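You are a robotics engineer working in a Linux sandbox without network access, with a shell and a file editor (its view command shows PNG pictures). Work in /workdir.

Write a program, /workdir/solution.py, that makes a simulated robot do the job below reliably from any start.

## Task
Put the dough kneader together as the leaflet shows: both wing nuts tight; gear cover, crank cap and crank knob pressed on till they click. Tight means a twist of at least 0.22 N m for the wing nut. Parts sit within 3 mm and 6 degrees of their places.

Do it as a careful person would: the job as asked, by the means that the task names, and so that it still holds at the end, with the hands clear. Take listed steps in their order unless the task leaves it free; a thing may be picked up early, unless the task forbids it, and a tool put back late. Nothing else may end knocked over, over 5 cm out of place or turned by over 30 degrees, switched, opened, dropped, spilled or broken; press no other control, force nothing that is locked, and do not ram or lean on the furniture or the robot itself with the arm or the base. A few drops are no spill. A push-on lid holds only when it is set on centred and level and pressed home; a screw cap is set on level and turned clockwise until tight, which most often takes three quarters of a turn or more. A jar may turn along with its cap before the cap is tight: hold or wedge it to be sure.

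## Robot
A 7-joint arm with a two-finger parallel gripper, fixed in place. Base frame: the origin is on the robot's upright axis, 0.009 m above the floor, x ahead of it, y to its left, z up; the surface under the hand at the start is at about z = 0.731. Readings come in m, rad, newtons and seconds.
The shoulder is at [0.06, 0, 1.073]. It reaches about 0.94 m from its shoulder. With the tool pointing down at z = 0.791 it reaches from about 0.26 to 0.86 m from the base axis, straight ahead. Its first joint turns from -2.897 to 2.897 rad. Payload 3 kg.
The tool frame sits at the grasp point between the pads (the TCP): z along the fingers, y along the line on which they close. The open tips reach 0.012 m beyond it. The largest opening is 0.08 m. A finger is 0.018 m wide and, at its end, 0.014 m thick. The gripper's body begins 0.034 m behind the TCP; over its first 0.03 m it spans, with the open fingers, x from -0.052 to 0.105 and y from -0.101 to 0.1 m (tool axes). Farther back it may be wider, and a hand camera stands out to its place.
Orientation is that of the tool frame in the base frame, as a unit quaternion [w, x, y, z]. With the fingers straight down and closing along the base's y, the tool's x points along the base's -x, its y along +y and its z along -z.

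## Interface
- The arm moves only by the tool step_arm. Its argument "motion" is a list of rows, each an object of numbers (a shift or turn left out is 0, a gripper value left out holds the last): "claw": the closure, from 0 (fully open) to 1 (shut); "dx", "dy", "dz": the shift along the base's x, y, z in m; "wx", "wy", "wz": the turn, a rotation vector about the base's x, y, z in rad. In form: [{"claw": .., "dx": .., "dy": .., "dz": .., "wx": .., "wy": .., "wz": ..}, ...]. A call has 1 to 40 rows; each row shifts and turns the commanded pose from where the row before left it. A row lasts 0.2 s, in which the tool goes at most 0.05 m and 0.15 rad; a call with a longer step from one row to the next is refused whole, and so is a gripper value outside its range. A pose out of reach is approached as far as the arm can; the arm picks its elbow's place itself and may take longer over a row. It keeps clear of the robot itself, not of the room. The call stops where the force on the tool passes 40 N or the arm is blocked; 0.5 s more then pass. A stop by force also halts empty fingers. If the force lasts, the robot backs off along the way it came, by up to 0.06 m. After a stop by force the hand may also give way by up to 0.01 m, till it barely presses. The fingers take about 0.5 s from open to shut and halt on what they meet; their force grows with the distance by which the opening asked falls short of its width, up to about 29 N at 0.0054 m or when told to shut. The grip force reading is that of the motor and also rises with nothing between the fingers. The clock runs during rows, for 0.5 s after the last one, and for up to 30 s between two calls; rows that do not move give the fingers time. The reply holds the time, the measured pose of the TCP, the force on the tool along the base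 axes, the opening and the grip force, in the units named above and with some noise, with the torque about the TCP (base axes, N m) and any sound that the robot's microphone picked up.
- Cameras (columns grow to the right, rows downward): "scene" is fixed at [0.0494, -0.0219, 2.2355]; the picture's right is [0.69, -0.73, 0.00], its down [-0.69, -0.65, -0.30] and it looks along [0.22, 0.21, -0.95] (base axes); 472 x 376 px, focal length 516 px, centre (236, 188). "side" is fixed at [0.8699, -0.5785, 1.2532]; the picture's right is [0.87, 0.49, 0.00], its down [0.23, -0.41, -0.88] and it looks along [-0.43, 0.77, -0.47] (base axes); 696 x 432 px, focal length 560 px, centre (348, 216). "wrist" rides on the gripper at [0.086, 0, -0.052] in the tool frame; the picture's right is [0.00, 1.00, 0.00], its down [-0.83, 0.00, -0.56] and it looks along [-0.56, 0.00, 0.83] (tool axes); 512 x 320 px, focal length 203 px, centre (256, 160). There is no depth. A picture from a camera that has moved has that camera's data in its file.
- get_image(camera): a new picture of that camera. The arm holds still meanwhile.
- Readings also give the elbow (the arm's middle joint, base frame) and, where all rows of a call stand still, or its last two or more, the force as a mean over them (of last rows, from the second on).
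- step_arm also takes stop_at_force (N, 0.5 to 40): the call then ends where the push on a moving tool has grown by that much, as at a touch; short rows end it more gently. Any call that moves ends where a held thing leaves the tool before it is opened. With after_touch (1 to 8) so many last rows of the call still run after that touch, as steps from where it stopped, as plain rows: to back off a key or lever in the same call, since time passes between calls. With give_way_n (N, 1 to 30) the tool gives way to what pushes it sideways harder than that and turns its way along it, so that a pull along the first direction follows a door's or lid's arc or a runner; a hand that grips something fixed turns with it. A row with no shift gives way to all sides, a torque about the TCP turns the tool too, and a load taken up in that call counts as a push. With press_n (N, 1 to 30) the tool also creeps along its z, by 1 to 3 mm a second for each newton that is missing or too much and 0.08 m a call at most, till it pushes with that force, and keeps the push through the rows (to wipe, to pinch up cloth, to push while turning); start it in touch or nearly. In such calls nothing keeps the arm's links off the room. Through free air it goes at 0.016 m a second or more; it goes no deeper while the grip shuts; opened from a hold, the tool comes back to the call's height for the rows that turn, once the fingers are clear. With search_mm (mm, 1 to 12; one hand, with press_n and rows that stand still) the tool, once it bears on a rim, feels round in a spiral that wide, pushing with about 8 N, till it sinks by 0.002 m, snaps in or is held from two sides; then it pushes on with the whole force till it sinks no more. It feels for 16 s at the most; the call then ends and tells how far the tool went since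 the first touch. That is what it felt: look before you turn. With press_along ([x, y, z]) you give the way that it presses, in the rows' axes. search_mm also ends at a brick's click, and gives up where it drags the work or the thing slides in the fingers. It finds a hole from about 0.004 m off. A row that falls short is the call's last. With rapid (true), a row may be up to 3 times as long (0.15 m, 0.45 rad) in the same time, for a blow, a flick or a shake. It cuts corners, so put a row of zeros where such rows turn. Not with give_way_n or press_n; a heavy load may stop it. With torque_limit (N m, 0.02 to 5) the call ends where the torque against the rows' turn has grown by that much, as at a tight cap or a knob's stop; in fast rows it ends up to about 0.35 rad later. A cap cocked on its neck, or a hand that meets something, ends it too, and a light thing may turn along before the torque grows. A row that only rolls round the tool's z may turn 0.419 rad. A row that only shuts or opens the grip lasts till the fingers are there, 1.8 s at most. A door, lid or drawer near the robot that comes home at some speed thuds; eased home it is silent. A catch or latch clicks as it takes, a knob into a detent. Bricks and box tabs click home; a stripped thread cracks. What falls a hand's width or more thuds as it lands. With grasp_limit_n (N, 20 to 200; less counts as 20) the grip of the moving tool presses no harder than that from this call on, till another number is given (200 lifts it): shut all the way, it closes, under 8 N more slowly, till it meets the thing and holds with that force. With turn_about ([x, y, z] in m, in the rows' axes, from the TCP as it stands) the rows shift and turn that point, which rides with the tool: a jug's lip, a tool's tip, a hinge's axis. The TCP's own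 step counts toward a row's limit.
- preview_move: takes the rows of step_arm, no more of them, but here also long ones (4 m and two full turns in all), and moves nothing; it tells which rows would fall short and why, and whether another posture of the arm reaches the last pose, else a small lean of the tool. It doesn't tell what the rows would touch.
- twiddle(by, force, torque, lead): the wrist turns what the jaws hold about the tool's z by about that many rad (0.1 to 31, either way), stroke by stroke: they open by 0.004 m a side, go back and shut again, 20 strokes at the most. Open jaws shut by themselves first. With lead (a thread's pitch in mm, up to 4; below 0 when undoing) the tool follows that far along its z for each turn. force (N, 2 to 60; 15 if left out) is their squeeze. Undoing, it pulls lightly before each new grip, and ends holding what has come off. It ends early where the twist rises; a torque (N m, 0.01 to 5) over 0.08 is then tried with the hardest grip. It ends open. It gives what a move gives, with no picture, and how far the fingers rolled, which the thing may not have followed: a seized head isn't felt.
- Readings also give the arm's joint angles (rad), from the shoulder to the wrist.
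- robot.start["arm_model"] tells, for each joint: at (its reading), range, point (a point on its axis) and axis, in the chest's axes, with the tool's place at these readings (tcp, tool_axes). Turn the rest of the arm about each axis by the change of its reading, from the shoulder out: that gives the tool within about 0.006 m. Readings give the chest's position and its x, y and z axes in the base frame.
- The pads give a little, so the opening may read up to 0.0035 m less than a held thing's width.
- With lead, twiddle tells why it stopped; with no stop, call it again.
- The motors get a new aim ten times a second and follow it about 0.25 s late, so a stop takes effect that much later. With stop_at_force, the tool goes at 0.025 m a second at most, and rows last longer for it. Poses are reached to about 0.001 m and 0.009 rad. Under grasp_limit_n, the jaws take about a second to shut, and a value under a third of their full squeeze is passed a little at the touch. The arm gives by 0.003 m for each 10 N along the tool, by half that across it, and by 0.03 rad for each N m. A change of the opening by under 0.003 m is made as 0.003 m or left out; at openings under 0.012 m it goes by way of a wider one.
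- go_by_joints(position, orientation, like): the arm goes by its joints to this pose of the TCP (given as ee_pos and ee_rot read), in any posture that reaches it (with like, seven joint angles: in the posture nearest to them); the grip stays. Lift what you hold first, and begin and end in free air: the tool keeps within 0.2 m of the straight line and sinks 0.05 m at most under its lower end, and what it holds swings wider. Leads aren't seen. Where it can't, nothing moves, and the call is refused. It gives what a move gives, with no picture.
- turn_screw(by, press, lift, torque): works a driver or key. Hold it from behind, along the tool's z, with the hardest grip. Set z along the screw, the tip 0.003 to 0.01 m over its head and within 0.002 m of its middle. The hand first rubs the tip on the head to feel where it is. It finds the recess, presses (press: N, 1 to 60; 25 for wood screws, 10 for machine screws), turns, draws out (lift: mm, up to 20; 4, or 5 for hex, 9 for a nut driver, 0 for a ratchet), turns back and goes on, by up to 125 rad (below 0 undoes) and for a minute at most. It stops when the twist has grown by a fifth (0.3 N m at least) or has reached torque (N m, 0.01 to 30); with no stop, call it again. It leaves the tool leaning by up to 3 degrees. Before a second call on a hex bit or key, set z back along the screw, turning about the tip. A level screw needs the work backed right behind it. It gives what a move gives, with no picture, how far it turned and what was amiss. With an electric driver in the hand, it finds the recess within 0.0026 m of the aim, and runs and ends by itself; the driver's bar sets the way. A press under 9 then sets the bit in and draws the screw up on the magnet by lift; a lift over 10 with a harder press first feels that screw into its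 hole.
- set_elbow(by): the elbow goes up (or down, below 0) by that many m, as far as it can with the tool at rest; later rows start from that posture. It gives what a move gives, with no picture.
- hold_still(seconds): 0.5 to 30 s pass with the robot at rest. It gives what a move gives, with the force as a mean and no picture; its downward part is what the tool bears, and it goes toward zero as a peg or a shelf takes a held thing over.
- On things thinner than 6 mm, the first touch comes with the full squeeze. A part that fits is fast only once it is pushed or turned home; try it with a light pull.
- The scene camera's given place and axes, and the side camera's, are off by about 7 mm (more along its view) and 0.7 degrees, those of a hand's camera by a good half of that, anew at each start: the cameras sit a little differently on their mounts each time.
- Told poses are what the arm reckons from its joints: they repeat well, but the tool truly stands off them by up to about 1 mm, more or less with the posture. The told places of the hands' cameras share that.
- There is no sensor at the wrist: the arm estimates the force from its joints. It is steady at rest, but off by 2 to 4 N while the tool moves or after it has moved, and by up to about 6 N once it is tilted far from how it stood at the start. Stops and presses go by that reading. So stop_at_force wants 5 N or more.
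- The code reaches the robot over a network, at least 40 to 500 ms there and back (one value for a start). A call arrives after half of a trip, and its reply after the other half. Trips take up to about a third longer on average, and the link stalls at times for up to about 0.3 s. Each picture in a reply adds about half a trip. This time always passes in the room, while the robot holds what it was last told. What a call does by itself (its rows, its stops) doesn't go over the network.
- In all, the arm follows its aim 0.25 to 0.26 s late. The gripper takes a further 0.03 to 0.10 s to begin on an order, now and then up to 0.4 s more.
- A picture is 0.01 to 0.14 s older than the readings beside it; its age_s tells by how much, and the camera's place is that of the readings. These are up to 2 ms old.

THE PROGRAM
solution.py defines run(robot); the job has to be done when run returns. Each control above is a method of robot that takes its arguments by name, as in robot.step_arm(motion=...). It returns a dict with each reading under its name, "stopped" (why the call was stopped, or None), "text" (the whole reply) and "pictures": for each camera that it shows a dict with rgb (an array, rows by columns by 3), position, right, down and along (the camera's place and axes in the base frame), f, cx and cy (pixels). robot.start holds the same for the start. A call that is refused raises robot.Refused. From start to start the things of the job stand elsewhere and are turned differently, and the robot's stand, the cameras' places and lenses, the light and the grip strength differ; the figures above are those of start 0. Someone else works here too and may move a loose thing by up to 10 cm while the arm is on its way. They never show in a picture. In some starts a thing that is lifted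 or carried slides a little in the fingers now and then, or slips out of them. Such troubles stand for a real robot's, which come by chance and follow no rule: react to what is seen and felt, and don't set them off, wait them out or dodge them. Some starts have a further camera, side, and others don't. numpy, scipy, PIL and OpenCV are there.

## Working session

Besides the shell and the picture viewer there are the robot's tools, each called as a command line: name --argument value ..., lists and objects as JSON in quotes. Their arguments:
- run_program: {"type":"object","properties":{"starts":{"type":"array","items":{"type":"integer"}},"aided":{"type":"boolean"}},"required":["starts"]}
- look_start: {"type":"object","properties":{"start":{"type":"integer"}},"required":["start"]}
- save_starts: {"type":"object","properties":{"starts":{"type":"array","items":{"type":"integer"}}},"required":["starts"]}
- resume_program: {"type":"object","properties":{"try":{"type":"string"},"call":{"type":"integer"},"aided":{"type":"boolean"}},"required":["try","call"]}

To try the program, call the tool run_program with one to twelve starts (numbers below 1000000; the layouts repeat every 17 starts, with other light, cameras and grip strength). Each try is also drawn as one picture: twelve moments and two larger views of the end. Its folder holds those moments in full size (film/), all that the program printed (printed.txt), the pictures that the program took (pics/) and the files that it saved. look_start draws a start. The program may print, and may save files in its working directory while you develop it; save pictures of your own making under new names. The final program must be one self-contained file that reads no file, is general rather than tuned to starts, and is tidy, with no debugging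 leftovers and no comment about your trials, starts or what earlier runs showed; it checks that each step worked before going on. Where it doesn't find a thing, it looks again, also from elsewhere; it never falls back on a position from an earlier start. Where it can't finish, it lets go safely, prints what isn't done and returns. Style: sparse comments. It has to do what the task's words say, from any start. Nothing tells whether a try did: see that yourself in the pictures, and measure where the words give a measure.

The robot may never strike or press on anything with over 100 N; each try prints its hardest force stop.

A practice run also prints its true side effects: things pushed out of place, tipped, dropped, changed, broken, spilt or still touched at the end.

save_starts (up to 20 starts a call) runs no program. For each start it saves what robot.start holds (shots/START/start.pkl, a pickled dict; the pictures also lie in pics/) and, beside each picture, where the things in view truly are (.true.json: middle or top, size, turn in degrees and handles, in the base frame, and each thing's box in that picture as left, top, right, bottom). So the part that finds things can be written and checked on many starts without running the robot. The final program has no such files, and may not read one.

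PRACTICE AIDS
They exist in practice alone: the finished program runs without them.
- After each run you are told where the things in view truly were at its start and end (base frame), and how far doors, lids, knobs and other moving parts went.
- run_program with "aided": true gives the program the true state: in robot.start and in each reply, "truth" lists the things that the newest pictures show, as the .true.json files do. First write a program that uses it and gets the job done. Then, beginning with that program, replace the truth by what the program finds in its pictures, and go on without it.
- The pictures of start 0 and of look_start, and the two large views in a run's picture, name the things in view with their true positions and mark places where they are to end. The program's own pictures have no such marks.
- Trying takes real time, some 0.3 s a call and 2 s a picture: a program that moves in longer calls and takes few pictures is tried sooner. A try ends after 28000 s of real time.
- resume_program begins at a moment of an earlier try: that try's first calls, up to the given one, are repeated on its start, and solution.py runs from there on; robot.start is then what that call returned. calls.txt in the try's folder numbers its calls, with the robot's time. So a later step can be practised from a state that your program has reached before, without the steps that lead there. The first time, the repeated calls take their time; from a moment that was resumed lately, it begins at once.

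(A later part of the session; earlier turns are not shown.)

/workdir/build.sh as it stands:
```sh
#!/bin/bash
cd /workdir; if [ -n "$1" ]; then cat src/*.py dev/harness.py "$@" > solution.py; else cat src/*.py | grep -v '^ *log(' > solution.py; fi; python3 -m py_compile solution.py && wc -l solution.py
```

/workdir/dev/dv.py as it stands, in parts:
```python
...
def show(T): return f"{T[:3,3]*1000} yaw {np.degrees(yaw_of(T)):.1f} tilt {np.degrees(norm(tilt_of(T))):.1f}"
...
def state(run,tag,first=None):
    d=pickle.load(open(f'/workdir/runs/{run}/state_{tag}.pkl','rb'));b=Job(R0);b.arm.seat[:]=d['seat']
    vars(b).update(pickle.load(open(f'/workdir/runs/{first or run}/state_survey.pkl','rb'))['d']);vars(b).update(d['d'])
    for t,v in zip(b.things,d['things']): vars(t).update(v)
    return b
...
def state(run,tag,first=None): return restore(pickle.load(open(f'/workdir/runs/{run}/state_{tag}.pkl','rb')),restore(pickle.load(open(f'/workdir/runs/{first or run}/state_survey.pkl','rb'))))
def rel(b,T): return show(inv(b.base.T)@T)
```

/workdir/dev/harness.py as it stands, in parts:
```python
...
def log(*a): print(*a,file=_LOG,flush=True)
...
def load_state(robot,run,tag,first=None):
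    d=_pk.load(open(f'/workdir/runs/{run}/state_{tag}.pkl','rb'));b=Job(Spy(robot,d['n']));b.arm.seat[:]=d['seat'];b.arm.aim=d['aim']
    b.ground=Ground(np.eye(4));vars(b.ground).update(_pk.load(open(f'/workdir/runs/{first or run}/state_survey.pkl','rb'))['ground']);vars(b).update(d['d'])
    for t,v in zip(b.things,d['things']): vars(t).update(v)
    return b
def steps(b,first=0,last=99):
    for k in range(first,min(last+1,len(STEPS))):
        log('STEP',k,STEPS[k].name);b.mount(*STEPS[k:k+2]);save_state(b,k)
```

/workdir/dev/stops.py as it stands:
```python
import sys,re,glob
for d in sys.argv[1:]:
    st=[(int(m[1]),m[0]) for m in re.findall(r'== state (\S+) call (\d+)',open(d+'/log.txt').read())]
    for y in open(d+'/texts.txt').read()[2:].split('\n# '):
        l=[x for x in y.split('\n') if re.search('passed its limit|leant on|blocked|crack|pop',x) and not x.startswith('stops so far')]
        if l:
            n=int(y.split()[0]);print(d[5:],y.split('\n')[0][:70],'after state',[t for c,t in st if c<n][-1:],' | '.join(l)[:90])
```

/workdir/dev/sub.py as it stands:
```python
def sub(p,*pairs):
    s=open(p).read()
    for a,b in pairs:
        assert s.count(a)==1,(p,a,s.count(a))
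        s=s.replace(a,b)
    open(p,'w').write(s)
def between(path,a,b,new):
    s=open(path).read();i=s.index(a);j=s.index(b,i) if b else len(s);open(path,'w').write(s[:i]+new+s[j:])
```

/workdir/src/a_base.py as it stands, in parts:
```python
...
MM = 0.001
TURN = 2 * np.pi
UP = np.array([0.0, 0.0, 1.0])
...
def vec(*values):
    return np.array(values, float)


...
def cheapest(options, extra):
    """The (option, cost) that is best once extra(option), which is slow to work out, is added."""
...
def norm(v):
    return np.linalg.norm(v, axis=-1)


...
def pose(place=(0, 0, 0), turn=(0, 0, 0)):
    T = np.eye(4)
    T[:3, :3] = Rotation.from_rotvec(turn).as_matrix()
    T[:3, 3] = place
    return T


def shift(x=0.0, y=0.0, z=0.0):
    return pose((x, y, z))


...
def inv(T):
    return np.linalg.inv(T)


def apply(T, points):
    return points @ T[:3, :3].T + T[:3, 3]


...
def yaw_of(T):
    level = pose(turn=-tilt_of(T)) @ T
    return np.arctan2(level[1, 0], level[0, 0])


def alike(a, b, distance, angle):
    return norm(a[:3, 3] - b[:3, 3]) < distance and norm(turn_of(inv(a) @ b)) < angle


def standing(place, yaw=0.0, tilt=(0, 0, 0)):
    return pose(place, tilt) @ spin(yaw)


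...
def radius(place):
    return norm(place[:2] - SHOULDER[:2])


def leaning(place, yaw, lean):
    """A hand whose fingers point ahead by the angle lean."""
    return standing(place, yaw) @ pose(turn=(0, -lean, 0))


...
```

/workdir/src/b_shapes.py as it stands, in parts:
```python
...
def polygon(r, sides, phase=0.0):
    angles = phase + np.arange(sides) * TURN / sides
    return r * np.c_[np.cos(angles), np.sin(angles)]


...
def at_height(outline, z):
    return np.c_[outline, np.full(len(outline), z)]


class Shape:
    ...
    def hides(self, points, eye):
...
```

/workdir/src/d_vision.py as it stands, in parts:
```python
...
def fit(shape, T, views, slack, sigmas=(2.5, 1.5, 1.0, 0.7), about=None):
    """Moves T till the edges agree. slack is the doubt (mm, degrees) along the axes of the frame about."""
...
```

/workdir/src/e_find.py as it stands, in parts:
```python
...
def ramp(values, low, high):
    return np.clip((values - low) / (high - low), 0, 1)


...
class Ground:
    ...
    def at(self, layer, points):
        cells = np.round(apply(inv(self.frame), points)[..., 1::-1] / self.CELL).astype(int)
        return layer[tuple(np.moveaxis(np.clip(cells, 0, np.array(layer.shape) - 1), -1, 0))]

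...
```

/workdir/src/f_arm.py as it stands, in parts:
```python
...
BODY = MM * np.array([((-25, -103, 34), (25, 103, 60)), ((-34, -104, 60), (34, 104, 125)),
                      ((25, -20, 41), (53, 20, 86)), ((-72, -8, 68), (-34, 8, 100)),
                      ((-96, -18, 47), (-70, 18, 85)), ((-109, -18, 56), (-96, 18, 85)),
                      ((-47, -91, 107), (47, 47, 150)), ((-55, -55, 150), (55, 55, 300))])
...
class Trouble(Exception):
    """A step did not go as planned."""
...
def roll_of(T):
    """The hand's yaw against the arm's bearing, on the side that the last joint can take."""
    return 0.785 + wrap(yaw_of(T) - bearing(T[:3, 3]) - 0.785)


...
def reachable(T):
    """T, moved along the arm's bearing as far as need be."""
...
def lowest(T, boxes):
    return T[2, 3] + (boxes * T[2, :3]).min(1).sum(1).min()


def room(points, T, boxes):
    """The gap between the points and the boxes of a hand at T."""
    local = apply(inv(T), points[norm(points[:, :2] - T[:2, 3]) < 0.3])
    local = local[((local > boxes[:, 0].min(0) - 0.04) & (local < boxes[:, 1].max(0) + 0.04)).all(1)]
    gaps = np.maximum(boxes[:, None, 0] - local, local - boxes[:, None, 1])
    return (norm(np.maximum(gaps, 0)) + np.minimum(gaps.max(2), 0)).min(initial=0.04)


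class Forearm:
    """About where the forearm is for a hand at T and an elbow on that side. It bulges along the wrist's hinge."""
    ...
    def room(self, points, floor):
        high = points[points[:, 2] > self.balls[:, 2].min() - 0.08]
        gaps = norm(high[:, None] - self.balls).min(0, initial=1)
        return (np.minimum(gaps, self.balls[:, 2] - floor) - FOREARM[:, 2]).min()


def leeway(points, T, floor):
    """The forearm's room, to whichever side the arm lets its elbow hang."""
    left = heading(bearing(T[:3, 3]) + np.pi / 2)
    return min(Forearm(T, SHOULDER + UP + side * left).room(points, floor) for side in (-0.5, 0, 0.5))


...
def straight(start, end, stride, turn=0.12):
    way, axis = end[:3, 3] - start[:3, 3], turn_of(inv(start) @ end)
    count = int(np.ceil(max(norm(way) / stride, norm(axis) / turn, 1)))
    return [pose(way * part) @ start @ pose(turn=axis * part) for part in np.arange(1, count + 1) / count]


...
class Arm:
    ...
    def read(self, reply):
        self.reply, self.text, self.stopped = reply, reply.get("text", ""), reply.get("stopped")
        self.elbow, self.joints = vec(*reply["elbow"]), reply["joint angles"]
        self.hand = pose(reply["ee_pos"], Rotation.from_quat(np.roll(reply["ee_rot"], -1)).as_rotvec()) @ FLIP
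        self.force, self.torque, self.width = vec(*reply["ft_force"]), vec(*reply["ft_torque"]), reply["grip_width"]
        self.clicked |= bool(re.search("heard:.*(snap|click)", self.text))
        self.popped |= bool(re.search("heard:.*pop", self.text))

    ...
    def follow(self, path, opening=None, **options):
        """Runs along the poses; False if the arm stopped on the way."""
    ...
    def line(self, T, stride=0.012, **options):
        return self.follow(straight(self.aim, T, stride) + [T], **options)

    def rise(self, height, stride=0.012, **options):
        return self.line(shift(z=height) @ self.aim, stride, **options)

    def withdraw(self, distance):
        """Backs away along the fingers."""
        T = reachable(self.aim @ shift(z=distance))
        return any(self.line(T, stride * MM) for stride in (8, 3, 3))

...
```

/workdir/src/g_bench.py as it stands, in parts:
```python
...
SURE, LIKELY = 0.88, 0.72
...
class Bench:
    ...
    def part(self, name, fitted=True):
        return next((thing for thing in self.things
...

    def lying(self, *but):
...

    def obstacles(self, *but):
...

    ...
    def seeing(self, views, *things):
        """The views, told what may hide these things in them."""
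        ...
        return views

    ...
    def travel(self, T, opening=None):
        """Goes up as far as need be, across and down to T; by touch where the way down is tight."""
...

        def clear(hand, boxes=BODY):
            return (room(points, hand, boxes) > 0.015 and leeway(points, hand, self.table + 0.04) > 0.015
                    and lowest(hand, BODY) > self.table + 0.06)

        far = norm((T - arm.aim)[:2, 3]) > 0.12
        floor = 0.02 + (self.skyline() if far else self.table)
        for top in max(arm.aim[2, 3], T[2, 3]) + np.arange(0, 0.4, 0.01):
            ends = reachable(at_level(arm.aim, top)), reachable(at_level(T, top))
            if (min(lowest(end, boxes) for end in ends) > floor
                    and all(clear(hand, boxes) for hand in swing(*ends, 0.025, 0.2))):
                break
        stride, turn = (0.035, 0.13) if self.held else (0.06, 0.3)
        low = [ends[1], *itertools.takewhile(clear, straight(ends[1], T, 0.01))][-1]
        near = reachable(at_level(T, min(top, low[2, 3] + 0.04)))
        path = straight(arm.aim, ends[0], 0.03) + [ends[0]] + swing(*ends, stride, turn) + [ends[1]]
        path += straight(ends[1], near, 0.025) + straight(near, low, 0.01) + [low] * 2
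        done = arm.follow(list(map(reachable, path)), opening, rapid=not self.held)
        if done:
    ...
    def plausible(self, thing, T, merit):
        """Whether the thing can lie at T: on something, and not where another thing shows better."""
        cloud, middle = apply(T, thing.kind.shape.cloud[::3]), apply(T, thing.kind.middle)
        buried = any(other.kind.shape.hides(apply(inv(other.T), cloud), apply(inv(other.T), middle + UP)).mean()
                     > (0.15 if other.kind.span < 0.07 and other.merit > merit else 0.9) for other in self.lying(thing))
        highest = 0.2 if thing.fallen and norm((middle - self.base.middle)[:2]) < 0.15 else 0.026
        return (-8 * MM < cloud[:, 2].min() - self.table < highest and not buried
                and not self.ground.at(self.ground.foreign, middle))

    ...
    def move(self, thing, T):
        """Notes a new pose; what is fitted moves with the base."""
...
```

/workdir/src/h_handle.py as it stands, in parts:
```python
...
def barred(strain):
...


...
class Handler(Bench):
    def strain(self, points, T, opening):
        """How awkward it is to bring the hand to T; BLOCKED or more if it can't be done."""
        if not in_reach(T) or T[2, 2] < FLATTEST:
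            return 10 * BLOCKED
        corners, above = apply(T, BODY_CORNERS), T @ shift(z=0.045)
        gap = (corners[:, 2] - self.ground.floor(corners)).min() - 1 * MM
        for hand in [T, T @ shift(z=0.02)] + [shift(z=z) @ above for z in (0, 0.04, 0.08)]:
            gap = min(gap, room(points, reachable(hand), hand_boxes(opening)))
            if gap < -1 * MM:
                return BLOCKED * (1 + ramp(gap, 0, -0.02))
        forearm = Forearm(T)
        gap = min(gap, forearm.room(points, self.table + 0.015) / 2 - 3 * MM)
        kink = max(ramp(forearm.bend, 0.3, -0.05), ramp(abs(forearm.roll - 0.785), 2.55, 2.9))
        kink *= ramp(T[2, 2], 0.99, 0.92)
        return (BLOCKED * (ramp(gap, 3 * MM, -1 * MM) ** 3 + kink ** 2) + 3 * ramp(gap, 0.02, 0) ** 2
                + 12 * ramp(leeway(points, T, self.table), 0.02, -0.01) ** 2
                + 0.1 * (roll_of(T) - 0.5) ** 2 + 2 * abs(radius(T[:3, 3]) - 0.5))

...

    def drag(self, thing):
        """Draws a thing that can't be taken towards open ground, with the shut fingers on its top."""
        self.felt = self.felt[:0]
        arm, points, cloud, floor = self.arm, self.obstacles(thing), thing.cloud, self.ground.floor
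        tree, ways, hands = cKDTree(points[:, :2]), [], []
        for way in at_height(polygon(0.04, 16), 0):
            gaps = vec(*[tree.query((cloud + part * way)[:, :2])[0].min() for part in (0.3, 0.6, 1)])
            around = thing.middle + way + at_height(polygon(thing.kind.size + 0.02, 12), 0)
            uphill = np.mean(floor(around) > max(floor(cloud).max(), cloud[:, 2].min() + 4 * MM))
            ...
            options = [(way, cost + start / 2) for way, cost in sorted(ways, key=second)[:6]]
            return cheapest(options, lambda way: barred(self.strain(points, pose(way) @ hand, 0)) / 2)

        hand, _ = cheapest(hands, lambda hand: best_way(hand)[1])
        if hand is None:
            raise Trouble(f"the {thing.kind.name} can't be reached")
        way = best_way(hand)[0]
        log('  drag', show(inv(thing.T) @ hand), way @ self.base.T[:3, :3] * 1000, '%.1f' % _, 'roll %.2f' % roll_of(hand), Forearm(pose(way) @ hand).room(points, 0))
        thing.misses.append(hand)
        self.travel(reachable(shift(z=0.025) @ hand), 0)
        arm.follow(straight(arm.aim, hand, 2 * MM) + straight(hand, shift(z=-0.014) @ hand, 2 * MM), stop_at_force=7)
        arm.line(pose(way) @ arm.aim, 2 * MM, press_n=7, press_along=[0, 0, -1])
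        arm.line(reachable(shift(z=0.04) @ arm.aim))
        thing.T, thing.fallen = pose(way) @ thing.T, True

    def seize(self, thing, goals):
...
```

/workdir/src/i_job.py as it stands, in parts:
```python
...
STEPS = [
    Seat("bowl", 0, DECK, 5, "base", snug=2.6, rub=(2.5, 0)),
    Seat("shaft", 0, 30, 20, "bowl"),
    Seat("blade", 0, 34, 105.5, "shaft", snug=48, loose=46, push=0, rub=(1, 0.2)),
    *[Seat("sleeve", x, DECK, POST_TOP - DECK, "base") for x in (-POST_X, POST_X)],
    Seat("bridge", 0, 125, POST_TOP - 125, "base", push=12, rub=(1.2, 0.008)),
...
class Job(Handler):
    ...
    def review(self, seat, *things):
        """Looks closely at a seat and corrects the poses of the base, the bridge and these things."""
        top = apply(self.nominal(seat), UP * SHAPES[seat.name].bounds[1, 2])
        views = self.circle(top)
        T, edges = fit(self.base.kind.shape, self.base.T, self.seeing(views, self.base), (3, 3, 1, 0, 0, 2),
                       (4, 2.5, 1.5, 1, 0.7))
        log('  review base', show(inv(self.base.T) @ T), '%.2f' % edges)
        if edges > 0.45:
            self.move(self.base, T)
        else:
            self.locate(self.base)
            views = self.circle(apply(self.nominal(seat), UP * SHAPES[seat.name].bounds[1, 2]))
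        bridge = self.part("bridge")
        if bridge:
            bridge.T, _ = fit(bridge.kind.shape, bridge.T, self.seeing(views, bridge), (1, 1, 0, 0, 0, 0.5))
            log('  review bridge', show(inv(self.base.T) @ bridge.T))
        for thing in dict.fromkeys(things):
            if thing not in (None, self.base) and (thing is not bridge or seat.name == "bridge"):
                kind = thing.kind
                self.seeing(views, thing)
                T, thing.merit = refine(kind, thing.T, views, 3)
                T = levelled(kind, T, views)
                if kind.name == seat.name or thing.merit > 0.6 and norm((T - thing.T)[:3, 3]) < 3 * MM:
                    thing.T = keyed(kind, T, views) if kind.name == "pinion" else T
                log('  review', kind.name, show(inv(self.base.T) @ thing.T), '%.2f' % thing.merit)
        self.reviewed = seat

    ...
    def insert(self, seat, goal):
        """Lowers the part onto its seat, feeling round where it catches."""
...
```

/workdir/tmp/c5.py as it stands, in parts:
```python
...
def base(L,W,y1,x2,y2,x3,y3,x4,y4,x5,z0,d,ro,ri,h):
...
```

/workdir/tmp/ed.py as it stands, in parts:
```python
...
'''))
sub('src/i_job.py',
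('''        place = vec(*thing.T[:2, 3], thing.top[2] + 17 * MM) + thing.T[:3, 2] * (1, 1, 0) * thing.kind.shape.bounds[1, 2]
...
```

```bash
cd /workdir && python3 - <<'E'
p='/workdir/src/h_handle.py';s=open(p).read()
a=s.index('    def drag(self, thing):');b=s.index('        thing.misses.append(hand)\n        self.travel(reachable(shift(z=0.025)')
s=s[:a]+'''    def ways_out(self, thing, points):
        """The best shifts of a thing towards open ground, with their costs."""
        tree, cloud, floor, ways = cKDTree(points[:, :2]), thing.cloud, self.ground.floor, []
        for way in at_height(polygon(0.04, 16), 0):
            gaps = vec(*[tree.query((cloud + part * way)[:, :2])[0].min() for part in (0.3, 0.6, 1)])
            around = thing.middle + way + at_height(polygon(thing.kind.size + 0.02, 12), 0)
            uphill = np.mean(floor(around) > max(floor(cloud).max(), cloud[:, 2].min() + 4 * MM))
            again = sum(norm((thing.middle + way - T[:3, 3])[:2]) < 0.02 for T in thing.misses)
            brink = ramp(self.ground.at(self.ground.inland, thing.middle + way), 0.04, 0)
            ways.append((way, 20 * (ramp(gaps, 0.1, 0) ** 3).sum() + 60 * uphill + 20 * again + 100 * brink ** 2
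                         + 250 * ramp(abs(radius(thing.middle + way) - 0.52), 0.22, 0.42)))
        ways.sort(key=second)
        return [(way, cost - ways[0][1]) for way, cost in ways[:6]]

    def drag(self, thing):
        """Draws a thing that can't be taken out of its corner, with the shut fingers on its top."""
        self.felt = self.felt[:0]
        arm, points, top, hands = self.arm, self.obstacles(thing), thing.top, []
        ways, rim = self.ways_out(thing, points), (min(thing.cloud, key=radius) - top) * (1, 1, 0)
        for share, yaw, lean, side in itertools.product((0, 0.25, 0.45), np.arange(24) * TURN / 24,
                                                        np.arange(-6, 9) / 7.5, np.arange(-2, 3) / 5):
            edge = leaning(top + share * rim, yaw_of(self.base.T) + yaw, lean) @ pose(turn=(side, 0, 0))
            hand = edge @ shift(np.sign(lean) * 9 * MM, np.sign(side) * 12 * MM, 12 * MM)
            again = sum(alike(hand, T, 0.01, 0.3) for T in thing.misses)
            hands.append((hand, 10 * abs(lean) + 30 * abs(side) + 20 * share + 8 * again))

        def best_way(hand):
            start = barred(self.strain(points, hand, 0))
            return cheapest([(way, cost + start) for way, cost in ways],
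                            lambda way: max(barred(self.strain(points, pose(way) @ hand, 0)) - start, 0))

        hand, _ = cheapest(hands, lambda hand: best_way(hand)[1])
        if hand is None:
            raise Trouble(f"the {thing.kind.name} can't be reached")
        way = best_way(hand)[0]
        log('  drag', show(inv(self.base.T) @ hand), way @ self.base.T[:3, :3] * 1000, '%.1f' % _, 'roll %.2f' % roll_of(hand), Forearm(pose(way) @ hand).room(points, 0))
'''+s[b:]
open(p,'w').write(s)
E
(timeout 550 python3 tmp/g9.py "washer nut pinion" 8 > tmp/o1.txt 2>&1 &); timeout 550 python3 tmp/g9.py "rod crank cap" 8; sleep 20; cat tmp/o1.txt
cat > tmp/res.py <<'E'
def run(robot):
    b=load_state(robot,'037_start102',11);a=b.arm;a.aim=a.hand
    g=b.part('pinion',False);g.T=b.base.T@shift(.154,.028);g.fallen=True
    steps(b,12,12)
_run=run
def run(robot):
    try: _run(robot)
    except Exception:
        import traceback;log('FAILED',traceback.format_exc())
E
./build.sh tmp/res.py
```

```text
rod dG G G dG dG G G G 3s
crank ddddG dG dG G ddG G G dG 3s
cap G ddG G G G G G dG 10s
washer X7[144 -17] G G G G dG G G 4s
nut G dG G dddG G dG G dG 7s
pinion G dddG dG G G G G G 6s
2137 solution.py
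```

resume_program --try "036_start102" --call 911

```text
start 102: the program ran to its end; ended at 3002 s after 380 calls; force stops 3, the hardest at 51 N; side effects: none; picture: runs/040_start102/film.png
truly, at the start (base frame, m): kneader base middle [0.422, 0.288, 0.81], turned -45.0 degrees; kneader bowl middle [0.219, 0.653, 0.792], turned 132.0 degrees; drive shaft middle [0.285, 0.436, 0.812], turned -49.0 degrees; dough blade middle [0.028, 0.505, 0.772], turned 132.0 degrees; pillar sleeve middle [0.384, 0.521, 0.8], turned -49.0 degrees; pillar sleeve middle [0.335, 0.479, 0.8], turned -49.0 degrees; kneader bridge middle [0.677, -0.012, 0.774], turned 41.0 degrees; post washer middle [0.458, 0.044, 0.756], turned -49.0 degrees; post washer middle [0.494, 0.002, 0.756], turned -49.0 degrees; brass bush middle [0.624, 0.035, 0.755], turned -49.0 degrees; large gear middle [0.84, 0.206, 0.748], turned -123.0 degrees; steel pinion middle [0.587, 0.143, 0.776], turned -78.0 degrees; kneader crank middle [0.355, 0.117, 0.753], turned 136.0 degrees; breaker rod middle [0.16, 0.414, 0.788], turned -49.0 degrees; water dripper middle [0.105, 0.458, 0.769], turned 4.0 degrees; wing nut middle [0.498, -0.075, 0.75], turned 22.0 degrees
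truly, at the end (base frame, m): kneader base middle [0.416, 0.301, 0.81], turned -40.0 degrees; kneader bowl middle [0.415, 0.302, 0.804], turned 84.0 degrees; drive shaft middle [0.416, 0.302, 0.834], turned -110.0 degrees; dough blade middle [0.423, 0.309, 0.798], turned 69.0 degrees; pillar sleeve middle [0.508, 0.224, 0.812], turned -46.0 degrees; pillar sleeve middle [0.325, 0.378, 0.812], turned -8.0 degrees; kneader bridge middle [0.416, 0.301, 0.879], turned -40.0 degrees; post washer middle [0.325, 0.379, 0.873], turned 70.0 degrees; post washer middle [0.508, 0.224, 0.873], turned 58.0 degrees; brass bush middle [0.416, 0.302, 0.873], turned -39.0 degrees; large gear middle [0.416, 0.302, 0.89], turned -50.0 degrees; steel pinion middle [0.441, 0.28, 0.901], turned -53.0 degrees; kneader crank middle [0.355, 0.117, 0.753], turned 136.0 degrees; breaker rod middle [0.16, 0.414, 0.788], turned -49.0 degrees; water dripper middle [0.105, 0.458, 0.769], turned 4.0 degrees; wing nut middle [0.324, 0.378, 0.883], turned -36.0 degrees
```

```bash
cd /workdir && grep -v keyed runs/040_start102/log.txt | cut -c1-150 | head -90
```

```text
STEP 12 pinion
  review base [ 1.17  0.24 -0.75] yaw -0.6 tilt [0. 0.] 0.92
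  review bridge [ -0.78  -0.67 124.72] yaw 0.4 tilt [ 0.9 -0.1]
  review gear [ -1.53  -0.05 140.14] yaw -179.9 tilt [0. 0.] 0.90
  closeup pinion [  3.12 -13.25  -7.14] yaw 16.9 tilt [ 0. -0.] 0.49
  rescan pinion [161.86   5.86  14.27] yaw -69.2 tilt [-95.2 -36.1] 0.86 [0.49 0.49 0.86 0.39]
  closeup pinion [-0.36  0.07 -0.04] yaw -0.0 tilt [0.1 0. ] 0.87
  rescan pinion [161.94   5.76  13.63] yaw -70.9 tilt [-94.8 -35.9] 0.87 [0.87 0.53 0.87 0.39]
  grasp pinion 300.0 None False
  drag [151.39  29.38  38.49] yaw -135.0 tilt [-21.6  21.6] [-28.53  28.03   0.  ] 8.0 roll 2.74 0.41333521744818
   travel stopped stopped in row 11: the force on the tool passed its limit at 46 N (the readings are from after the stop); the commanded pose is now 
TROUBLE the arm was stopped on its way stopped in row 11: the force on the tool passed its limit at 46 N (the readings are from after the stop); the c
  review base [ 0.08 -0.31 -0.54] yaw -0.1 tilt [0. 0.] 0.91
  review bridge [ -0.62  -0.51 124.72] yaw 0.5 tilt [ 0.9 -0.1]
  review gear [ -1.39   0.12 140.98] yaw 179.8 tilt [0. 0.] 0.91
  closeup pinion [ 0.19  0.17 -0.16] yaw -0.0 tilt [0.1 0. ] 0.87
  rescan pinion [162.03   6.46  14.49] yaw -71.4 tilt [-94.8 -36.4] 0.87 [0.87 0.5  0.86 0.4 ]
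  grasp pinion 300.0 None False
  drag [152.57  31.52  39.15] yaw -105.0 tilt [-36.9   9.9] [-28.6   27.96   0.  ] 9.7 roll 3.27 0.36253085097874377
   tight [28.17  0.   35.8 ] yaw -0.0 tilt [ 0. -0.]
  closeup pinion [ 3.58  3.56 10.8 ] yaw -0.0 tilt [0.2 0. ] 0.30
  rescan pinion [132.98  16.76  11.96] yaw -72.5 tilt [-97.2 -30.6] 0.51 [0.3  0.42 0.51 0.39]
  searched pinion [('[-59.13  81.76  28.03] yaw 81.4 tilt [-3.9 -7.4]', '0.76'), ('[-3.4  84.91  4.68] yaw 90.1 tilt [0. 0.]', '0.74'), ('[-84.85  83.
  closeup pinion [ 3.54 -1.47 -3.86] yaw 2.4 tilt [-0.1 -0.3] 0.33
  rescan pinion [-55.83  72.57  17.45] yaw -165.4 tilt [-25.7  98.6] 0.47 [0.33 0.34 0.47 0.33]
  closeup pinion [ 5.42  4.11 -0.69] yaw -3.6 tilt [3.7 5.6] 0.42
  rescan pinion [-1.42 82.94 16.27] yaw 0.3 tilt [   0.5 -101.9] 0.64 [0.42 0.4  0.64 0.34]
  closeup pinion [-0.53  7.36  2.29] yaw 6.4 tilt [13.7 -4.6] 0.74
  rescan pinion [-34.87  78.68  11.75] yaw -175.7 tilt [ -7.7 101.6] 0.76 [0.74 0.5  0.76 0.42]
  closeup pinion [ 4.82 -3.9  -0.34] yaw 10.5 tilt [ 0. -0.] 0.29
  rescan pinion [-87.46  69.28   9.38] yaw 160.8 tilt [-27.1  93.4] 0.75 [0.29 0.32 0.75 0.28]
  closeup pinion [-5.8   0.89 -0.66] yaw 0.9 tilt [-2.5  7.1] 0.85
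  rescan pinion [-89.71  73.88   6.58] yaw -99.9 tilt [-15.1  95.7] 0.85 [0.85 0.38 0.77 0.36]
  grasp pinion 300.0 None False
  drag [-72.07  74.73  34.55] yaw 116.0 tilt [-38.8  -8.1] [-15.72  36.78   0.  ] 16.4 roll 0.41 0.18362502373271689
   travel stopped stopped in row 19: the force on the tool passed its limit at 51 N (the readings are from after the stop); the commanded pose is now 
TROUBLE the arm was stopped on its way stopped in row 19: the force on the tool passed its limit at 51 N (the readings are from after the stop); the c
  review base [-2.14  6.89  0.4 ] yaw 1.5 tilt [ 0. -0.] 0.46
  review bridge [  0.04  -0.53 124.72] yaw 4.0 tilt [ 0.9 -0.1]
  review gear [ -1.39   0.12 140.98] yaw 179.8 tilt [0. 0.] 0.18
  closeup pinion [ 5.77  0.05 -4.71] yaw 1.0 tilt [5.8 5.2] 0.16
  rescan pinion [-11.07  75.19  18.7 ] yaw -3.0 tilt [  -5.3 -101.7] 0.47 [0.16 0.36 0.47 0.29]
  searched pinion [('[157.62  -8.52  14.42] yaw -72.9 tilt [-97.4 -29.9]', '0.81'), ('[-132.93  -16.77   77.5 ] yaw 0.5 tilt [-66.3 162.6]', '0.71'), 
  closeup pinion [-0.22  7.81  1.63] yaw -0.6 tilt [ 2.9 -0. ] 0.86
  rescan pinion [164.63  -4.74  13.87] yaw -70.0 tilt [-95.7 -34.9] 0.86 [0.86 0.49 0.85 0.4 ]
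  grasp pinion 300.0 None False
  drag [154.13  20.97  37.64] yaw 150.0 tilt [15.3 26.5] [28.7  27.86  0.  ] 12.6 roll 1.46 0.42950939026590157
   tight [33.27  0.   56.34] yaw 0.0 tilt [0. 0.]
  closeup pinion [  9.11 -16.81   5.7 ] yaw 3.8 tilt [-22.9  -1. ] 0.42
  rescan pinion [140.4   21.99  14.47] yaw -114.4 tilt [-92.7  42.2] 0.77 [0.42 0.38 0.77 0.26]
  closeup pinion [-0.76  0.43  0.33] yaw -0.1 tilt [0.3 0. ] 0.83
  rescan pinion [140.9   21.91  13.53] yaw -114.0 tilt [-93.   41.5] 0.83 [0.83 0.39 0.83 0.34]
  grasp pinion 57.4 [ 6.41 -0.   -9.71] yaw 0.0 tilt [  0. -72.] cost 13.0 roll 3.11 lean 30 w 24 False
   tight [23.39  0.5  40.51] yaw -0.0 tilt [ 0. -0.]
  in place pinion [ 0.37 -0.34  0.02] yaw 0.2 tilt [ 0. -0.] 1.21
  blocked [ 0.94 -0.78 16.78] yaw 0.1 tilt [-0.2  0.2] stopped in row 9: the force on the tool changed by as much as was asked; the commanded pose now
TROUBLE something is in the way of the fingers 
  review base [-1.47 -0.73 -0.03] yaw 1.3 tilt [ 0. -0.] 0.66
  review bridge [  0.46  -0.03 124.73] yaw 2.8 tilt [ 0.9 -0.1]
  review gear [ -1.39   0.12 140.98] yaw 179.8 tilt [0. 0.] 0.21
  closeup pinion [ 0.43 -0.38 -0.21] yaw 0.1 tilt [-0.4 -0. ] 0.86
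  rescan pinion [142.38  19.45  14.1 ] yaw -115.9 tilt [-91.6  44.6] 0.87 [0.86 0.42 0.87 0.41]
  grasp pinion 300.0 None False
  drag [152.86  42.06  38.58] yaw -135.0 tilt [-21.6  21.6] [-27.2   29.33   0.  ] 7.2 roll 2.77 0.39146460984441034
   tight [20.24  0.   34.28] yaw 0.0 tilt [ 0. -0.]
  closeup pinion [-0.15 21.37 -4.68] yaw 0.7 tilt [-3.5 -0.1] 0.50
  rescan pinion [129.55  32.18  13.9 ] yaw -124.6 tilt [-83.8  57.9] 0.72 [0.5  0.33 0.72 0.31]
  closeup pinion [0.2  7.13 0.16] yaw -1.9 tilt [ 8.5 -0.6] 0.83
  rescan pinion [135.09  28.59  14.19] yaw -113.3 tilt [-92.   45.1] 0.83 [0.83 0.49 0.84 0.37]
  grasp pinion 37.4 [ 27.95  -0.02 -20.59] yaw 0.0 tilt [  0.  -70.3] cost 11.0 roll 3.08 lean 30 w 15 False
   tight [13.84  0.22 23.98] yaw -0.0 tilt [ 0. -0.]
  in place pinion [-0.24 -0.12  0.03] yaw -0.4 tilt [ 0. -0.] 1.18
  closed 8.3 0.0137 [0.1 0.5 0.8] [ 0.32 -0.06  0.77] yaw 0.1 tilt [-0.  -0.2]
   track [-0.03  0.19  0.4 ] yaw 0.5 tilt [-0.  -0.8] [0.56 0.56 0.56 0.31 0.56 0.56] 0.0137
  spot [ 527.58 -166.6     6.84] yaw 103.0 tilt [2.2 1. ] 3.9 hand lean 69
   tight [-26.58   0.    10.33] yaw -0.0 tilt [ 0. -0.]
  closeup pinion [-1.54 -0.47 -1.11] yaw 5.6 tilt [-0.5  3. ] 1.03
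  grasp pinion -0.9 [  0.   0. -33.] yaw 45.0 tilt [0. 0.] cost 0.0 roll 0.65 lean 0 w 15 True
  in place pinion [-0.16 -0.02  0.02] yaw 0.1 tilt [0. 0.] 1.42
  closed 10.0 0.014 [-1.6  0.1  0.7] [0.23 0.07 0.08] yaw 0.1 tilt [-0.2  0.3]
   track [-0.04 -0.03  1.1 ] yaw 0.6 tilt [-0.   0.8] [0.59 0.59 0.59 0.28 0.59 0.59] 0.014
   track [-0.03 -0.18  1.05] yaw -1.1 tilt [-0.  1.] [0.58 0.58 0.58 0.3  0.58 0.58] 0.014
  in place bridge [ 0.59 -0.02  0.03] yaw 0.1 tilt [ 0. -0.] 0.71
   track [-0.07 -0.17  1.02] yaw -0.7 tilt [0.  1.2] [0.56 0.56 0.56 0.31 0.56 0.56] 0.014
  settled [-0.46  0.25 24.29] yaw 0.1 tilt [-0.   0.1] [0. 0. 0.]
  lower 0 [-0.49  0.47 13.79] yaw 0.1 tilt [-0.   0.1] [-1.  -1.7  1.4] stopped in row 9: the force on the tool 
  rub [-1.24 -0.38 12.69] yaw 0.1 tilt [-0.   0.1] [-0.3 -2.3  5.2] 
  lower 1 [-1.17 -0.41 13.09] yaw 0.1 tilt [-0.   0.2] [ 1.2 -1.7  1. ] stopped in row 5: the force on the tool 
  rub [-0.41  0.61 13.69] yaw 0.2 tilt [ 0.1 -0.1] [-2.2 -3.1  5.3] 
  lower 2 [-0.35 -0.2  13.79] yaw 0.2 tilt [-0.  0.] [-1.5 -1.7 -0.1] stopped in row 5: the force on the tool 
```

```bash
cd /workdir && grep -E 'travel stopped|forearm' runs/040_start102/log.txt | sed 's/(the readings.*measured one//' | cut -c1-300; python3 dev/stops.py runs/040_start102; grep -v keyed runs/040_start102/log.txt | cut -c1-150 | tail -n +91 | tail -22; grep -B3 -A12 'passed its limit' runs/040_start102/texts.txt | grep -E '^#|ee_|ft_|passed|elbow' | cut -c1-200
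```

```text
   travel stopped stopped in row 11: the force on the tool passed its limit at 46 N  [34.94 -0.38 61.92] yaw 0.5 tilt [-0.8 -0.8] [0.571, 0.522, -0.272, 1.848, 0.312, 1.333, -3.002]
   travel stopped stopped in row 19: the force on the tool passed its limit at 51 N  [-29.5    8.82  48.89] yaw 0.1 tilt [-0.8 -0.8] [0.744, 0.675, 0.134, 1.632, -0.159, 1.515, -0.291]
040_start102 769 step_arm {'motion': 13, 'rapid': True}  after state [] stopped in row 11: the force on the tool passed its limit at 46 N (the readings are from a
040_start102 835 step_arm {'motion': 21, 'rapid': True}  after state [] stopped in row 19: the force on the tool passed its limit at 51 N (the readings are from a
   track [-0.17 -0.17 -0.74] yaw -0.6 tilt [ 0.4 14.9] [0.43 0.46 0.52 0.31 0.52 0.5 ] 0.014
  lower 6 [ 0.67 -0.66 20.53] yaw 0.4 tilt [ 0.4 -0.2] [-3.7 -1.3  1.8] stopped in row 6: the force on the tool 
  rub [ 0.68 -0.3  20.53] yaw 0.4 tilt [ 0.4 -0.2] [-3.  -1.8  4.7] 
  lower 7 [-0.46  1.74 20.53] yaw 0.3 tilt [ 0.4 -0.1] [-2.2 -1.5  1. ] stopped in row 5: the force on the tool 
   track [-0.09 -0.15 -0.78] yaw -0.3 tilt [ 0.7 15.3] [0.43 0.47 0.53 0.31 0.53 0.52] 0.014
  lower 8 [-0.86 -0.27 20.51] yaw 0.0 tilt [ 0.3 -0.2] [-1.4 -2.   1.1] stopped in row 5: the force on the tool 
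  rub [-0.91 -0.43 20.51] yaw 0.3 tilt [ 0.3 -0.2] [-2.8 -3.7  4.3] 
TROUBLE the pinion does not go in 
  review base [-7.22 -0.79 -0.43] yaw 3.0 tilt [0. 0.] 0.80
  review bridge [ -1.05  -0.32 124.73] yaw 0.4 tilt [ 0.9 -0.1]
  review gear [ -2.69   0.19 140.98] yaw -173.5 tilt [0. 0.] 0.85
   track [-0.02 -0.08 -0.89] yaw 0.2 tilt [ 0.4 14.5] [0.45 0.47 0.59 0.28 0.59 0.56] 0.014
  in place bridge [ 0.58 -0.26  0.07] yaw 0.0 tilt [ 0. -0.] 1.05
   track [ 0.01 -0.14 -0.92] yaw -0.3 tilt [ 0.3 14.9] [0.43 0.5  0.56 0.28 0.55 0.55] 0.014
  settled [ 0.09 -0.28 24.54] yaw -0.1 tilt [ 0.2 -0. ] [0. 0. 0.]
  lower 0 [ 0.18 -0.03  8.74] yaw -0.1 tilt [-0.3  0.3] [-1.8 -1.7  1. ] 
   track [ 0.08 -0.07 -0.96] yaw -0.3 tilt [ 0.5 14.5] [0.4  0.46 0.54 0.3  0.53 0.51] 0.014
  review base [ 0.17 -0.05 -1.13] yaw -0.1 tilt [0. 0.] 0.93
  review bridge [ -0.41  -0.06 124.73] yaw 0.4 tilt [ 0.9 -0.1]
  review pinion [ 31.52  -0.23 134.27] yaw 166.9 tilt [0. 0.] 0.86
  PLACED pinion [-1.09  0.38  1.27] 5.731574240670086e-08 0.864483249624951
== state 12 call 1129 pic 118 t 3001.7 cpu 93 MB 137 15:03:58
stopped in row 11: the force on the tool passed its limit at 46 N (the readings are from after the stop); the commanded pose is now the measured one
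# 770 step_arm {'motion': 13, 'rapid': True} 
ee_pos: [0.4463, 0.2644, 0.9724]
ee_rot: [-0.002, 0.984, 0.18, 0.0]
ft_force: [-0.7, -1.1, 0.1]
ft_torque: [0.04, -0.11, -0.08]
elbow: [0.1051, 0.026, 1.3952]
stopped in row 19: the force on the tool passed its limit at 51 N (the readings are from after the stop); the commanded pose is now the measured one
# 836 step_arm {'motion': 17, 'rapid': True} 
ee_pos: [0.4452, 0.2632, 0.9702]
ee_rot: [0.001, 0.342, 0.94, 0.0]
ft_force: [-2.6, 0.5, 0.5]
ft_torque: [-0.01, -0.33, 0.1]
elbow: [0.1031, 0.028, 1.3949]
```

```bash
cd /workdir && grep -h 'review base' runs/03[3457]_start*/log.txt | awk '{print $NF}' | sort -g | uniq -c | head -14 | tr '\n' ' '; cat > tmp/e1.py <<'E'
import sys;sys.path.insert(0,'dev')
from sub import sub
sub('src/h_handle.py',('''        forearm = Forearm(T)
        gap = min(gap, forearm.room(points, self.table + 0.015) / 2 - 3 * MM)
''','''        forearm, half = Forearm(T), opening / 2 + 0.015
        way_down = np.array([((-0.015, -half, 0), (0.015, half, 0.2))])
        gap = min(gap, forearm.room(points, self.table + 0.015) / 2 - 3 * MM,
                  room(points, standing(above[:3, 3], yaw_of(T)), way_down))
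'''),
('''            gaps = vec(*[tree.query((cloud + part * way)[:, :2])[0].min() for part in (0.3, 0.6, 1)])
''','''            gaps = np.array([tree.query((cloud + part * way)[:, :2])[0] for part in (0.3, 0.6, 1)])
            cramped = (ramp(gaps.min(1), 0.1, 0) ** 3 + 3 * (gaps < 2.5 * MM).mean(1)).sum()
'''),("20 * (ramp(gaps, 0.1, 0) ** 3).sum() + 60","20 * cramped + 60"),
('''        self.travel(reachable(shift(z=0.025) @ hand), 0)
        arm.follow(straight(arm.aim, hand, 2 * MM) + straight(hand, shift(z=-0.014) @ hand, 2 * MM), stop_at_force=7)
        arm.line(pose(way) @ arm.aim, 2 * MM, press_n=7, press_along=[0, 0, -1])
        arm.line(reachable(shift(z=0.04) @ arm.aim))
        thing.T, thing.fallen = pose(way) @ thing.T, True
''','''        self.travel(reachable(hand @ shift(z=0.045)), 0)
        over = shift(z=4 * MM) @ hand
        arm.follow(straight(arm.aim, over, 3 * MM) + straight(over, shift(z=-0.014) @ hand, 2 * MM), stop_at_force=7)
        arm.line(pose(way) @ arm.aim, 2 * MM, press_n=7, press_along=[0, 0, -1])
        arm.rise(6 * MM)
        arm.withdraw(0.045)
        thing.T, thing.leads, thing.fallen = pose(0.8 * way) @ thing.T, [(thing.T, 1)], True
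'''))
sub('src/g_bench.py',('''        def clear(hand, boxes=BODY):
            return (room(points, hand, boxes) > 0.015 and leeway(points, hand, self.table + 0.04) > 0.015
                    and lowest(hand, BODY) > self.table + 0.06)
''','''        def clear(hand, margin=4 * MM):
            return (room(points, hand, boxes) > margin and lowest(hand, BODY) > self.table + 0.06
                    and min(room(points, hand, BODY), leeway(points, hand, self.table + 0.04)) > 0.015)
'''),("all(clear(hand, boxes) for","all(clear(hand, 0.015) for"),
('''        buried = any(other.kind.shape.hides(apply(inv(other.T), cloud), apply(inv(other.T), middle + UP)).mean()
                     > (0.15 if other.kind.span < 0.07 and other.merit > merit else 0.9) for other in self.lying(thing))
''','''        for other in self.lying(thing):
            buried = other.kind.shape.hides(apply(inv(other.T), cloud + 2 * MM * UP), apply(inv(other.T), middle + UP))
            solid = other is self.base or other.merit > merit and other.kind.name not in ("bowl", "bridge")
            if buried.mean() > (0.15 if solid else 0.9):
                return False
'''),('''        return (-8 * MM < cloud[:, 2].min() - self.table < highest and not buried
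                and not self.ground.at(self.ground.foreign, middle))''','''        return -8 * MM < cloud[:, 2].min() - self.table < highest and not self.ground.at(self.ground.foreign, middle)'''))
sub('src/i_job.py',('''        T, edges = fit(self.base.kind.shape, self.base.T, self.seeing(views, self.base), (3, 3, 1, 0, 0, 2),
                       (4, 2.5, 1.5, 1, 0.7))
''','''        shape = self.base.kind.shape
        T, edges = fit(shape, self.base.T, self.seeing(views, self.base), (3, 3, 1, 0, 0, 2), (4, 2.5, 1.5, 1, 0.7))
        if edges < 0.75:
            T, edges = max((T, edges), fit(shape, T, views, (20, 20, 1, 0, 0, 9), np.geomspace(16, 0.7, 10)), key=second)
'''),("        if edges > 0.45:\n            self.move(self.base, T)","        if edges > 0.55:\n            self.move(self.base, T)"))
E
python3 tmp/e1.py; cat > tmp/k1.py <<'E'
exec(open('/workdir/dev/dv.py').read())
b=state('037_start93',10);g=b.part('gear',False);c=b.part('crank',False)
cl=g.cloud[::3];print(rel(b,g.T),rel(b,c.T),c.merit,c.kind.shape.hides(apply(inv(c.T),cl+2*MM*UP),apply(inv(c.T),g.middle+UP)).mean(),b.plausible(g,g.T,.72))
for run in ('037_start102','035_start81','035_start82','035_start83'):
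  for tag in ['survey']+list(range(19)):
    b=state(run,tag)
    bad=[t.kind.name for t in b.things[1:] if (not t.fitted or t.kind.name==STEPS[tag].name) and not (setattr(t,'fallen',True) or b.plausible(t,t.T,.6))]
    if bad: print(run,tag,bad)
E
python3 tmp/k1.py;  ./build.sh tmp/res.py
```

```text
      6 0.64       5 0.65       5 0.66       4 0.67       4 0.68       6 0.69       9 0.70       6 0.71       8 0.72       8 0.73      17 0.74      22 0.75      42 0.76      59 0.77 [201.1   38.69   4.1 ] yaw 117.5 tilt 0.0 [201.29  38.86   8.67] yaw -1.1 tilt 0.0 1.0675791642738965 0.13793103448275862 True
035_start81 0 ['gear']
035_start81 1 ['gear']
035_start81 2 ['gear']
035_start81 3 ['gear']
035_start81 4 ['gear']
035_start81 5 ['gear']
035_start81 6 ['gear']
035_start81 7 ['gear']
035_start81 8 ['gear']
035_start81 9 ['gear']
035_start81 10 ['gear']
2146 solution.py
```

resume_program --try "036_start102" --call 888

```text
start 102: the program ran to its end; ended at 2403 s after 162 calls; force stops 1, the hardest at 40 N; side effects: none; picture: runs/041_start102/film.png
truly, at the start (base frame, m): kneader base middle [0.422, 0.288, 0.81], turned -45.0 degrees; kneader bowl middle [0.219, 0.653, 0.792], turned 132.0 degrees; drive shaft middle [0.285, 0.436, 0.812], turned -49.0 degrees; dough blade middle [0.028, 0.505, 0.772], turned 132.0 degrees; pillar sleeve middle [0.384, 0.521, 0.8], turned -49.0 degrees; pillar sleeve middle [0.335, 0.479, 0.8], turned -49.0 degrees; kneader bridge middle [0.677, -0.012, 0.774], turned 41.0 degrees; post washer middle [0.458, 0.044, 0.756], turned -49.0 degrees; post washer middle [0.494, 0.002, 0.756], turned -49.0 degrees; brass bush middle [0.624, 0.035, 0.755], turned -49.0 degrees; large gear middle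 [0.84, 0.206, 0.748], turned -123.0 degrees; steel pinion middle [0.587, 0.143, 0.776], turned -78.0 degrees; kneader crank middle [0.355, 0.117, 0.753], turned 136.0 degrees; breaker rod middle [0.16, 0.414, 0.788], turned -49.0 degrees; water dripper middle [0.105, 0.458, 0.769], turned 4.0 degrees; wing nut middle [0.498, -0.075, 0.75], turned 22.0 degrees
truly, at the end (base frame, m): kneader base middle [0.421, 0.288, 0.81], turned -45.0 degrees; kneader bowl middle [0.422, 0.289, 0.804], turned 84.0 degrees; drive shaft middle [0.422, 0.289, 0.834], turned -106.0 degrees; dough blade middle [0.429, 0.296, 0.798], turned 74.0 degrees; pillar sleeve middle [0.506, 0.203, 0.812], turned -51.0 degrees; pillar sleeve middle [0.338, 0.373, 0.812], turned -13.0 degrees; kneader bridge middle [0.421, 0.288, 0.879], turned -45.0 degrees; post washer middle [0.337, 0.374, 0.873], turned 65.0 degrees; post washer middle [0.506, 0.203, 0.873], turned 53.0 degrees; brass bush middle [0.422, 0.288, 0.872], turned -42.0 degrees; large gear middle [0.422, 0.288, 0.889], turned -45.0 degrees; steel pinion middle [0.445, 0.265, 0.901], turned 135.0 degrees; kneader crank middle [0.355, 0.117, 0.753], turned 136.0 degrees; breaker rod middle [0.16, 0.414, 0.788], turned -49.0 degrees; water dripper middle [0.105, 0.458, 0.769], turned 4.0 degrees; wing nut middle [0.337, 0.373, 0.883], turned -41.0 degrees
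```

```bash
cd /workdir && grep -vE 'keyed|closeup|review (br|g)|lower|rub|track' runs/041_start102/log.txt | cut -c1-140 | head -70
```

```text
STEP 12 pinion
  review base [ 0.91  0.28 -0.67] yaw -0.7 tilt [0. 0.] 0.92
  rescan pinion [160.43  30.32  13.23] yaw -66.2 tilt [-93.2 -41.1] 0.91 [0.46 0.46 0.91 0.46]
  rescan pinion [160.76  30.22  12.89] yaw -65.8 tilt [-91.3 -40.7] 0.88 [0.88 0.46 0.88 0.4 ]
  grasp pinion 300.0 None False
  drag [146.39  54.49  37.87] yaw -0.0 tilt [ 0.  22.9] [14.86 37.14  0.  ] 5.7 roll -1.21 0.42549096809134446
  rescan pinion [170.66  61.35  13.38] yaw -69.7 tilt [-95.6 -35.3] 0.92 [0.92 0.39 0.92 0.31]
  grasp pinion 48.8 [-40.64  -0.17 -33.51] yaw 165.0 tilt [ 0.  66.4] cost 34.8 roll 0.77 lean 34 w 7 False
   tight [-28.11   1.64  41.29] yaw -0.0 tilt [0. 0.]
  in place pinion [1.78 0.23 0.2 ] yaw -1.0 tilt [ 0. -0.] 1.40
  closed 3.1 0.0 [ 0.2  0.8 -0.4] [-0.06 -0.04 -0.12] yaw -0.1 tilt [-0.   0.1]
TROUBLE the fingers missed the part 
  review base [ 0.1  -0.14 -0.66] yaw 0.2 tilt [0. 0.] 0.92
  rescan pinion [168.19  35.47  14.33] yaw -81.3 tilt [-100.7  -15.4] 0.87 [0.26 0.38 0.87 0.3 ]
  rescan pinion [168.71  35.93  14.96] yaw -80.5 tilt [-100.5  -16.8] 0.86 [0.85 0.42 0.86 0.32]
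  grasp pinion 300.0 None False
  drag [158.94  62.02  38.99] yaw 180.0 tilt [ 0.  15.3] [28.06 28.5   0.  ] 3.5 roll 1.95 0.42780067088297447
   tight [2.28 0.   8.34] yaw 0.0 tilt [0. 0.]
  rescan pinion [168.05  49.02  14.94] yaw -90.1 tilt [-101.9    0.2] 0.87 [0.55 0.35 0.87 0.28]
  rescan pinion [167.98  48.92  14.76] yaw -90.2 tilt [-101.9    0.4] 0.88 [0.87 0.46 0.88 0.34]
  grasp pinion 71.4 [  3.38   0.   -14.71] yaw 15.0 tilt [  0.  -68.4] cost 36.4 roll 3.39 lean 33 w 24 False
   tight [10.74 -0.01 16.65] yaw 0.0 tilt [ 0. -0.]
  in place pinion [-0.33 -0.2   0.04] yaw 0.8 tilt [ 0. -0.] 1.38
  closed 8.1 0.023 [-1.4  0.   0.1] [ 0.06  0.01 -0.56] yaw 0.3 tilt [ 0.3 -0.1]
  spot [ 66.94 196.23  10.84] yaw -177.3 tilt [-0.  15.5] 4.2 hand lean 52
   tight [-23.23   0.    18.43] yaw -0.0 tilt [0. 0.]
  rescan pinion [129.62 203.04  12.4 ] yaw 7.0 tilt [  12.4 -101.1] 0.49 [0.32 0.35 0.49 0.26]
  searched pinion [('[ 84.8  199.6   13.29] yaw -174.6 tilt [ -9.7 101.4]', '0.88'), ('[-370.89  286.93    4.38] yaw 78.7 tilt [ 9.9 16.7]',
  rescan pinion [ 84.74 208.18  14.57] yaw -179.4 tilt [ -1.2 101.9] 0.92 [0.92 0.32 0.92 0.2 ]
  grasp pinion 20.4 [ 22.91   0.34 -20.47] yaw 105.0 tilt [  0.  -71.3] cost 7.1 roll 1.83 lean 31 w 15 False
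   tight [14.26 -3.31 24.7 ] yaw -0.0 tilt [ 0. -0.]
  in place pinion [ 0.49 -0.02  0.04] yaw 0.7 tilt [0. 0.] 1.27
  closed 5.8 0.0137 [-2.5 -1.   2.1] [ 0.28  0.2  -0.11] yaw 0.0 tilt [-0.2  0. ]
  spot [ 71.46 196.44   8.84] yaw -89.1 tilt [0.4 5.8] 3.8 hand lean 66
   tight [-25.33  -0.    11.34] yaw 0.0 tilt [ 0. -0.]
  grasp pinion -1.0 [  0.   0. -33.] yaw -180.0 tilt [ 0. -0.] cost 0.0 roll 0.20 lean 0 w 15 True
  in place pinion [-0.22  0.29  0.02] yaw -0.1 tilt [ 0. -0.] 1.32
  closed 10.0 0.014 [-1.   0.8  1.6] [-0.12 -0.33  0.19] yaw -0.0 tilt [-0.1 -0.3]
  in place bridge [-0.03  0.19  0.12] yaw -0.1 tilt [ 0. -0.] 1.01
  settled [ 0.1  -0.07 24.57] yaw -0.1 tilt [-0.  -0.1] [0. 0. 0.]
  press 8 [0.38 0.21 1.48] yaw 0.2 tilt [ 0.3 -0.1] [-3.9 -2.2  8.3] 
  review base [-0.14 -0.05 -0.31] yaw -0.0 tilt [0. 0.] 0.92
  review pinion [ 31.92   0.04 133.42] yaw 0.4 tilt [0. 0.] 0.92
  PLACED pinion [-0.58  0.59  0.42] 5.733258991492558e-08 0.9172285240174471
== state 12 call 911 pic 54 t 2402.1 cpu 54 MB 137 15:39:31
```

```bash
cd /workdir && python3 dev/stops.py runs/041_start102; cat > tmp/e1.py <<'E'
import sys;sys.path.insert(0,'dev')
from sub import sub
sub('src/g_bench.py',('other.merit > merit and other.kind.name','other.merit > SURE > merit and other.kind.name'),("(0.15 if solid","(0.1 if solid"))
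E
python3 tmp/e1.py; cat > tmp/k1.py <<'E'
exec(open('/workdir/dev/dv.py').read())
b=state('035_start81',3);g=b.part('gear',False);cl=g.cloud[::3];print(rel(b,g.T),g.merit,b.ground.at(b.ground.foreign,g.middle))
print([(c.kind.name,c.kind.shape.hides(apply(inv(c.T),cl+2*MM*UP),apply(inv(c.T),g.middle+UP)).mean()) for c in b.lying(g)])
E
python3 tmp/k1.py | sed 's/np.float64//g'; grep -E 'gear' runs/035_start81/log.txt | cut -c1-130; grep -A12 'grasp gear' runs/035_start81/log.txt | grep spot
```

```text
[316.85  83.54   8.31] yaw 31.7 tilt 0.0 1.013648722297062 False
[('base', (0.0)), ('bridge', (0.0)), ('bowl', (0.0)), ('cover', (0.18226600985221675)), ('sleeve', (0.0)), ('sleeve', (0.0)), ('dripper', (0.0)), ('blade', (0.0)), ('crank', (0.0)), ('knob', (0.0)), ('bush', (0.0)), ('cap', (0.0)), ('nut', (0.0)), ('nut', (0.0)), ('rod', (0.0)), ('shaft', (0.0)), ('pinion', (0.0)), ('washer', (0.0)), ('washer', (0.0))]
gear [315.81  86.     8.39] yaw 32.0 tilt [0. 0.] 1.01
  grasp gear -0.7 [ -0.    0.  -21.5] yaw -75.0 tilt [ 0. -0.] cost 0.0 roll 0.74 lean 0 w 22 True
STEP 11 gear None
  closeup gear [-3.42 -6.3  -0.43] yaw 2.1 tilt [ 0. -0.] 1.16
  grasp gear -0.5 [ -0.    0.  -21.5] yaw -0.0 tilt [0. 0.] cost 0.0 roll 0.62 lean 0 w 22 True
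  in place gear [ 0.25 -0.27 -0.01] yaw -0.2 tilt [0. 0.] 1.56
  review gear [ -0.79   1.36 141.04] yaw -178.8 tilt [0. 0.] 1.06
  PLACED gear [-0.21  1.39  0.04] 5.7298410023676e-08 1.0649398897750422
  spot [-523.78  -91.63   -0.07] yaw 3.6 tilt [0. 0.] 2.0 hand lean 2
```

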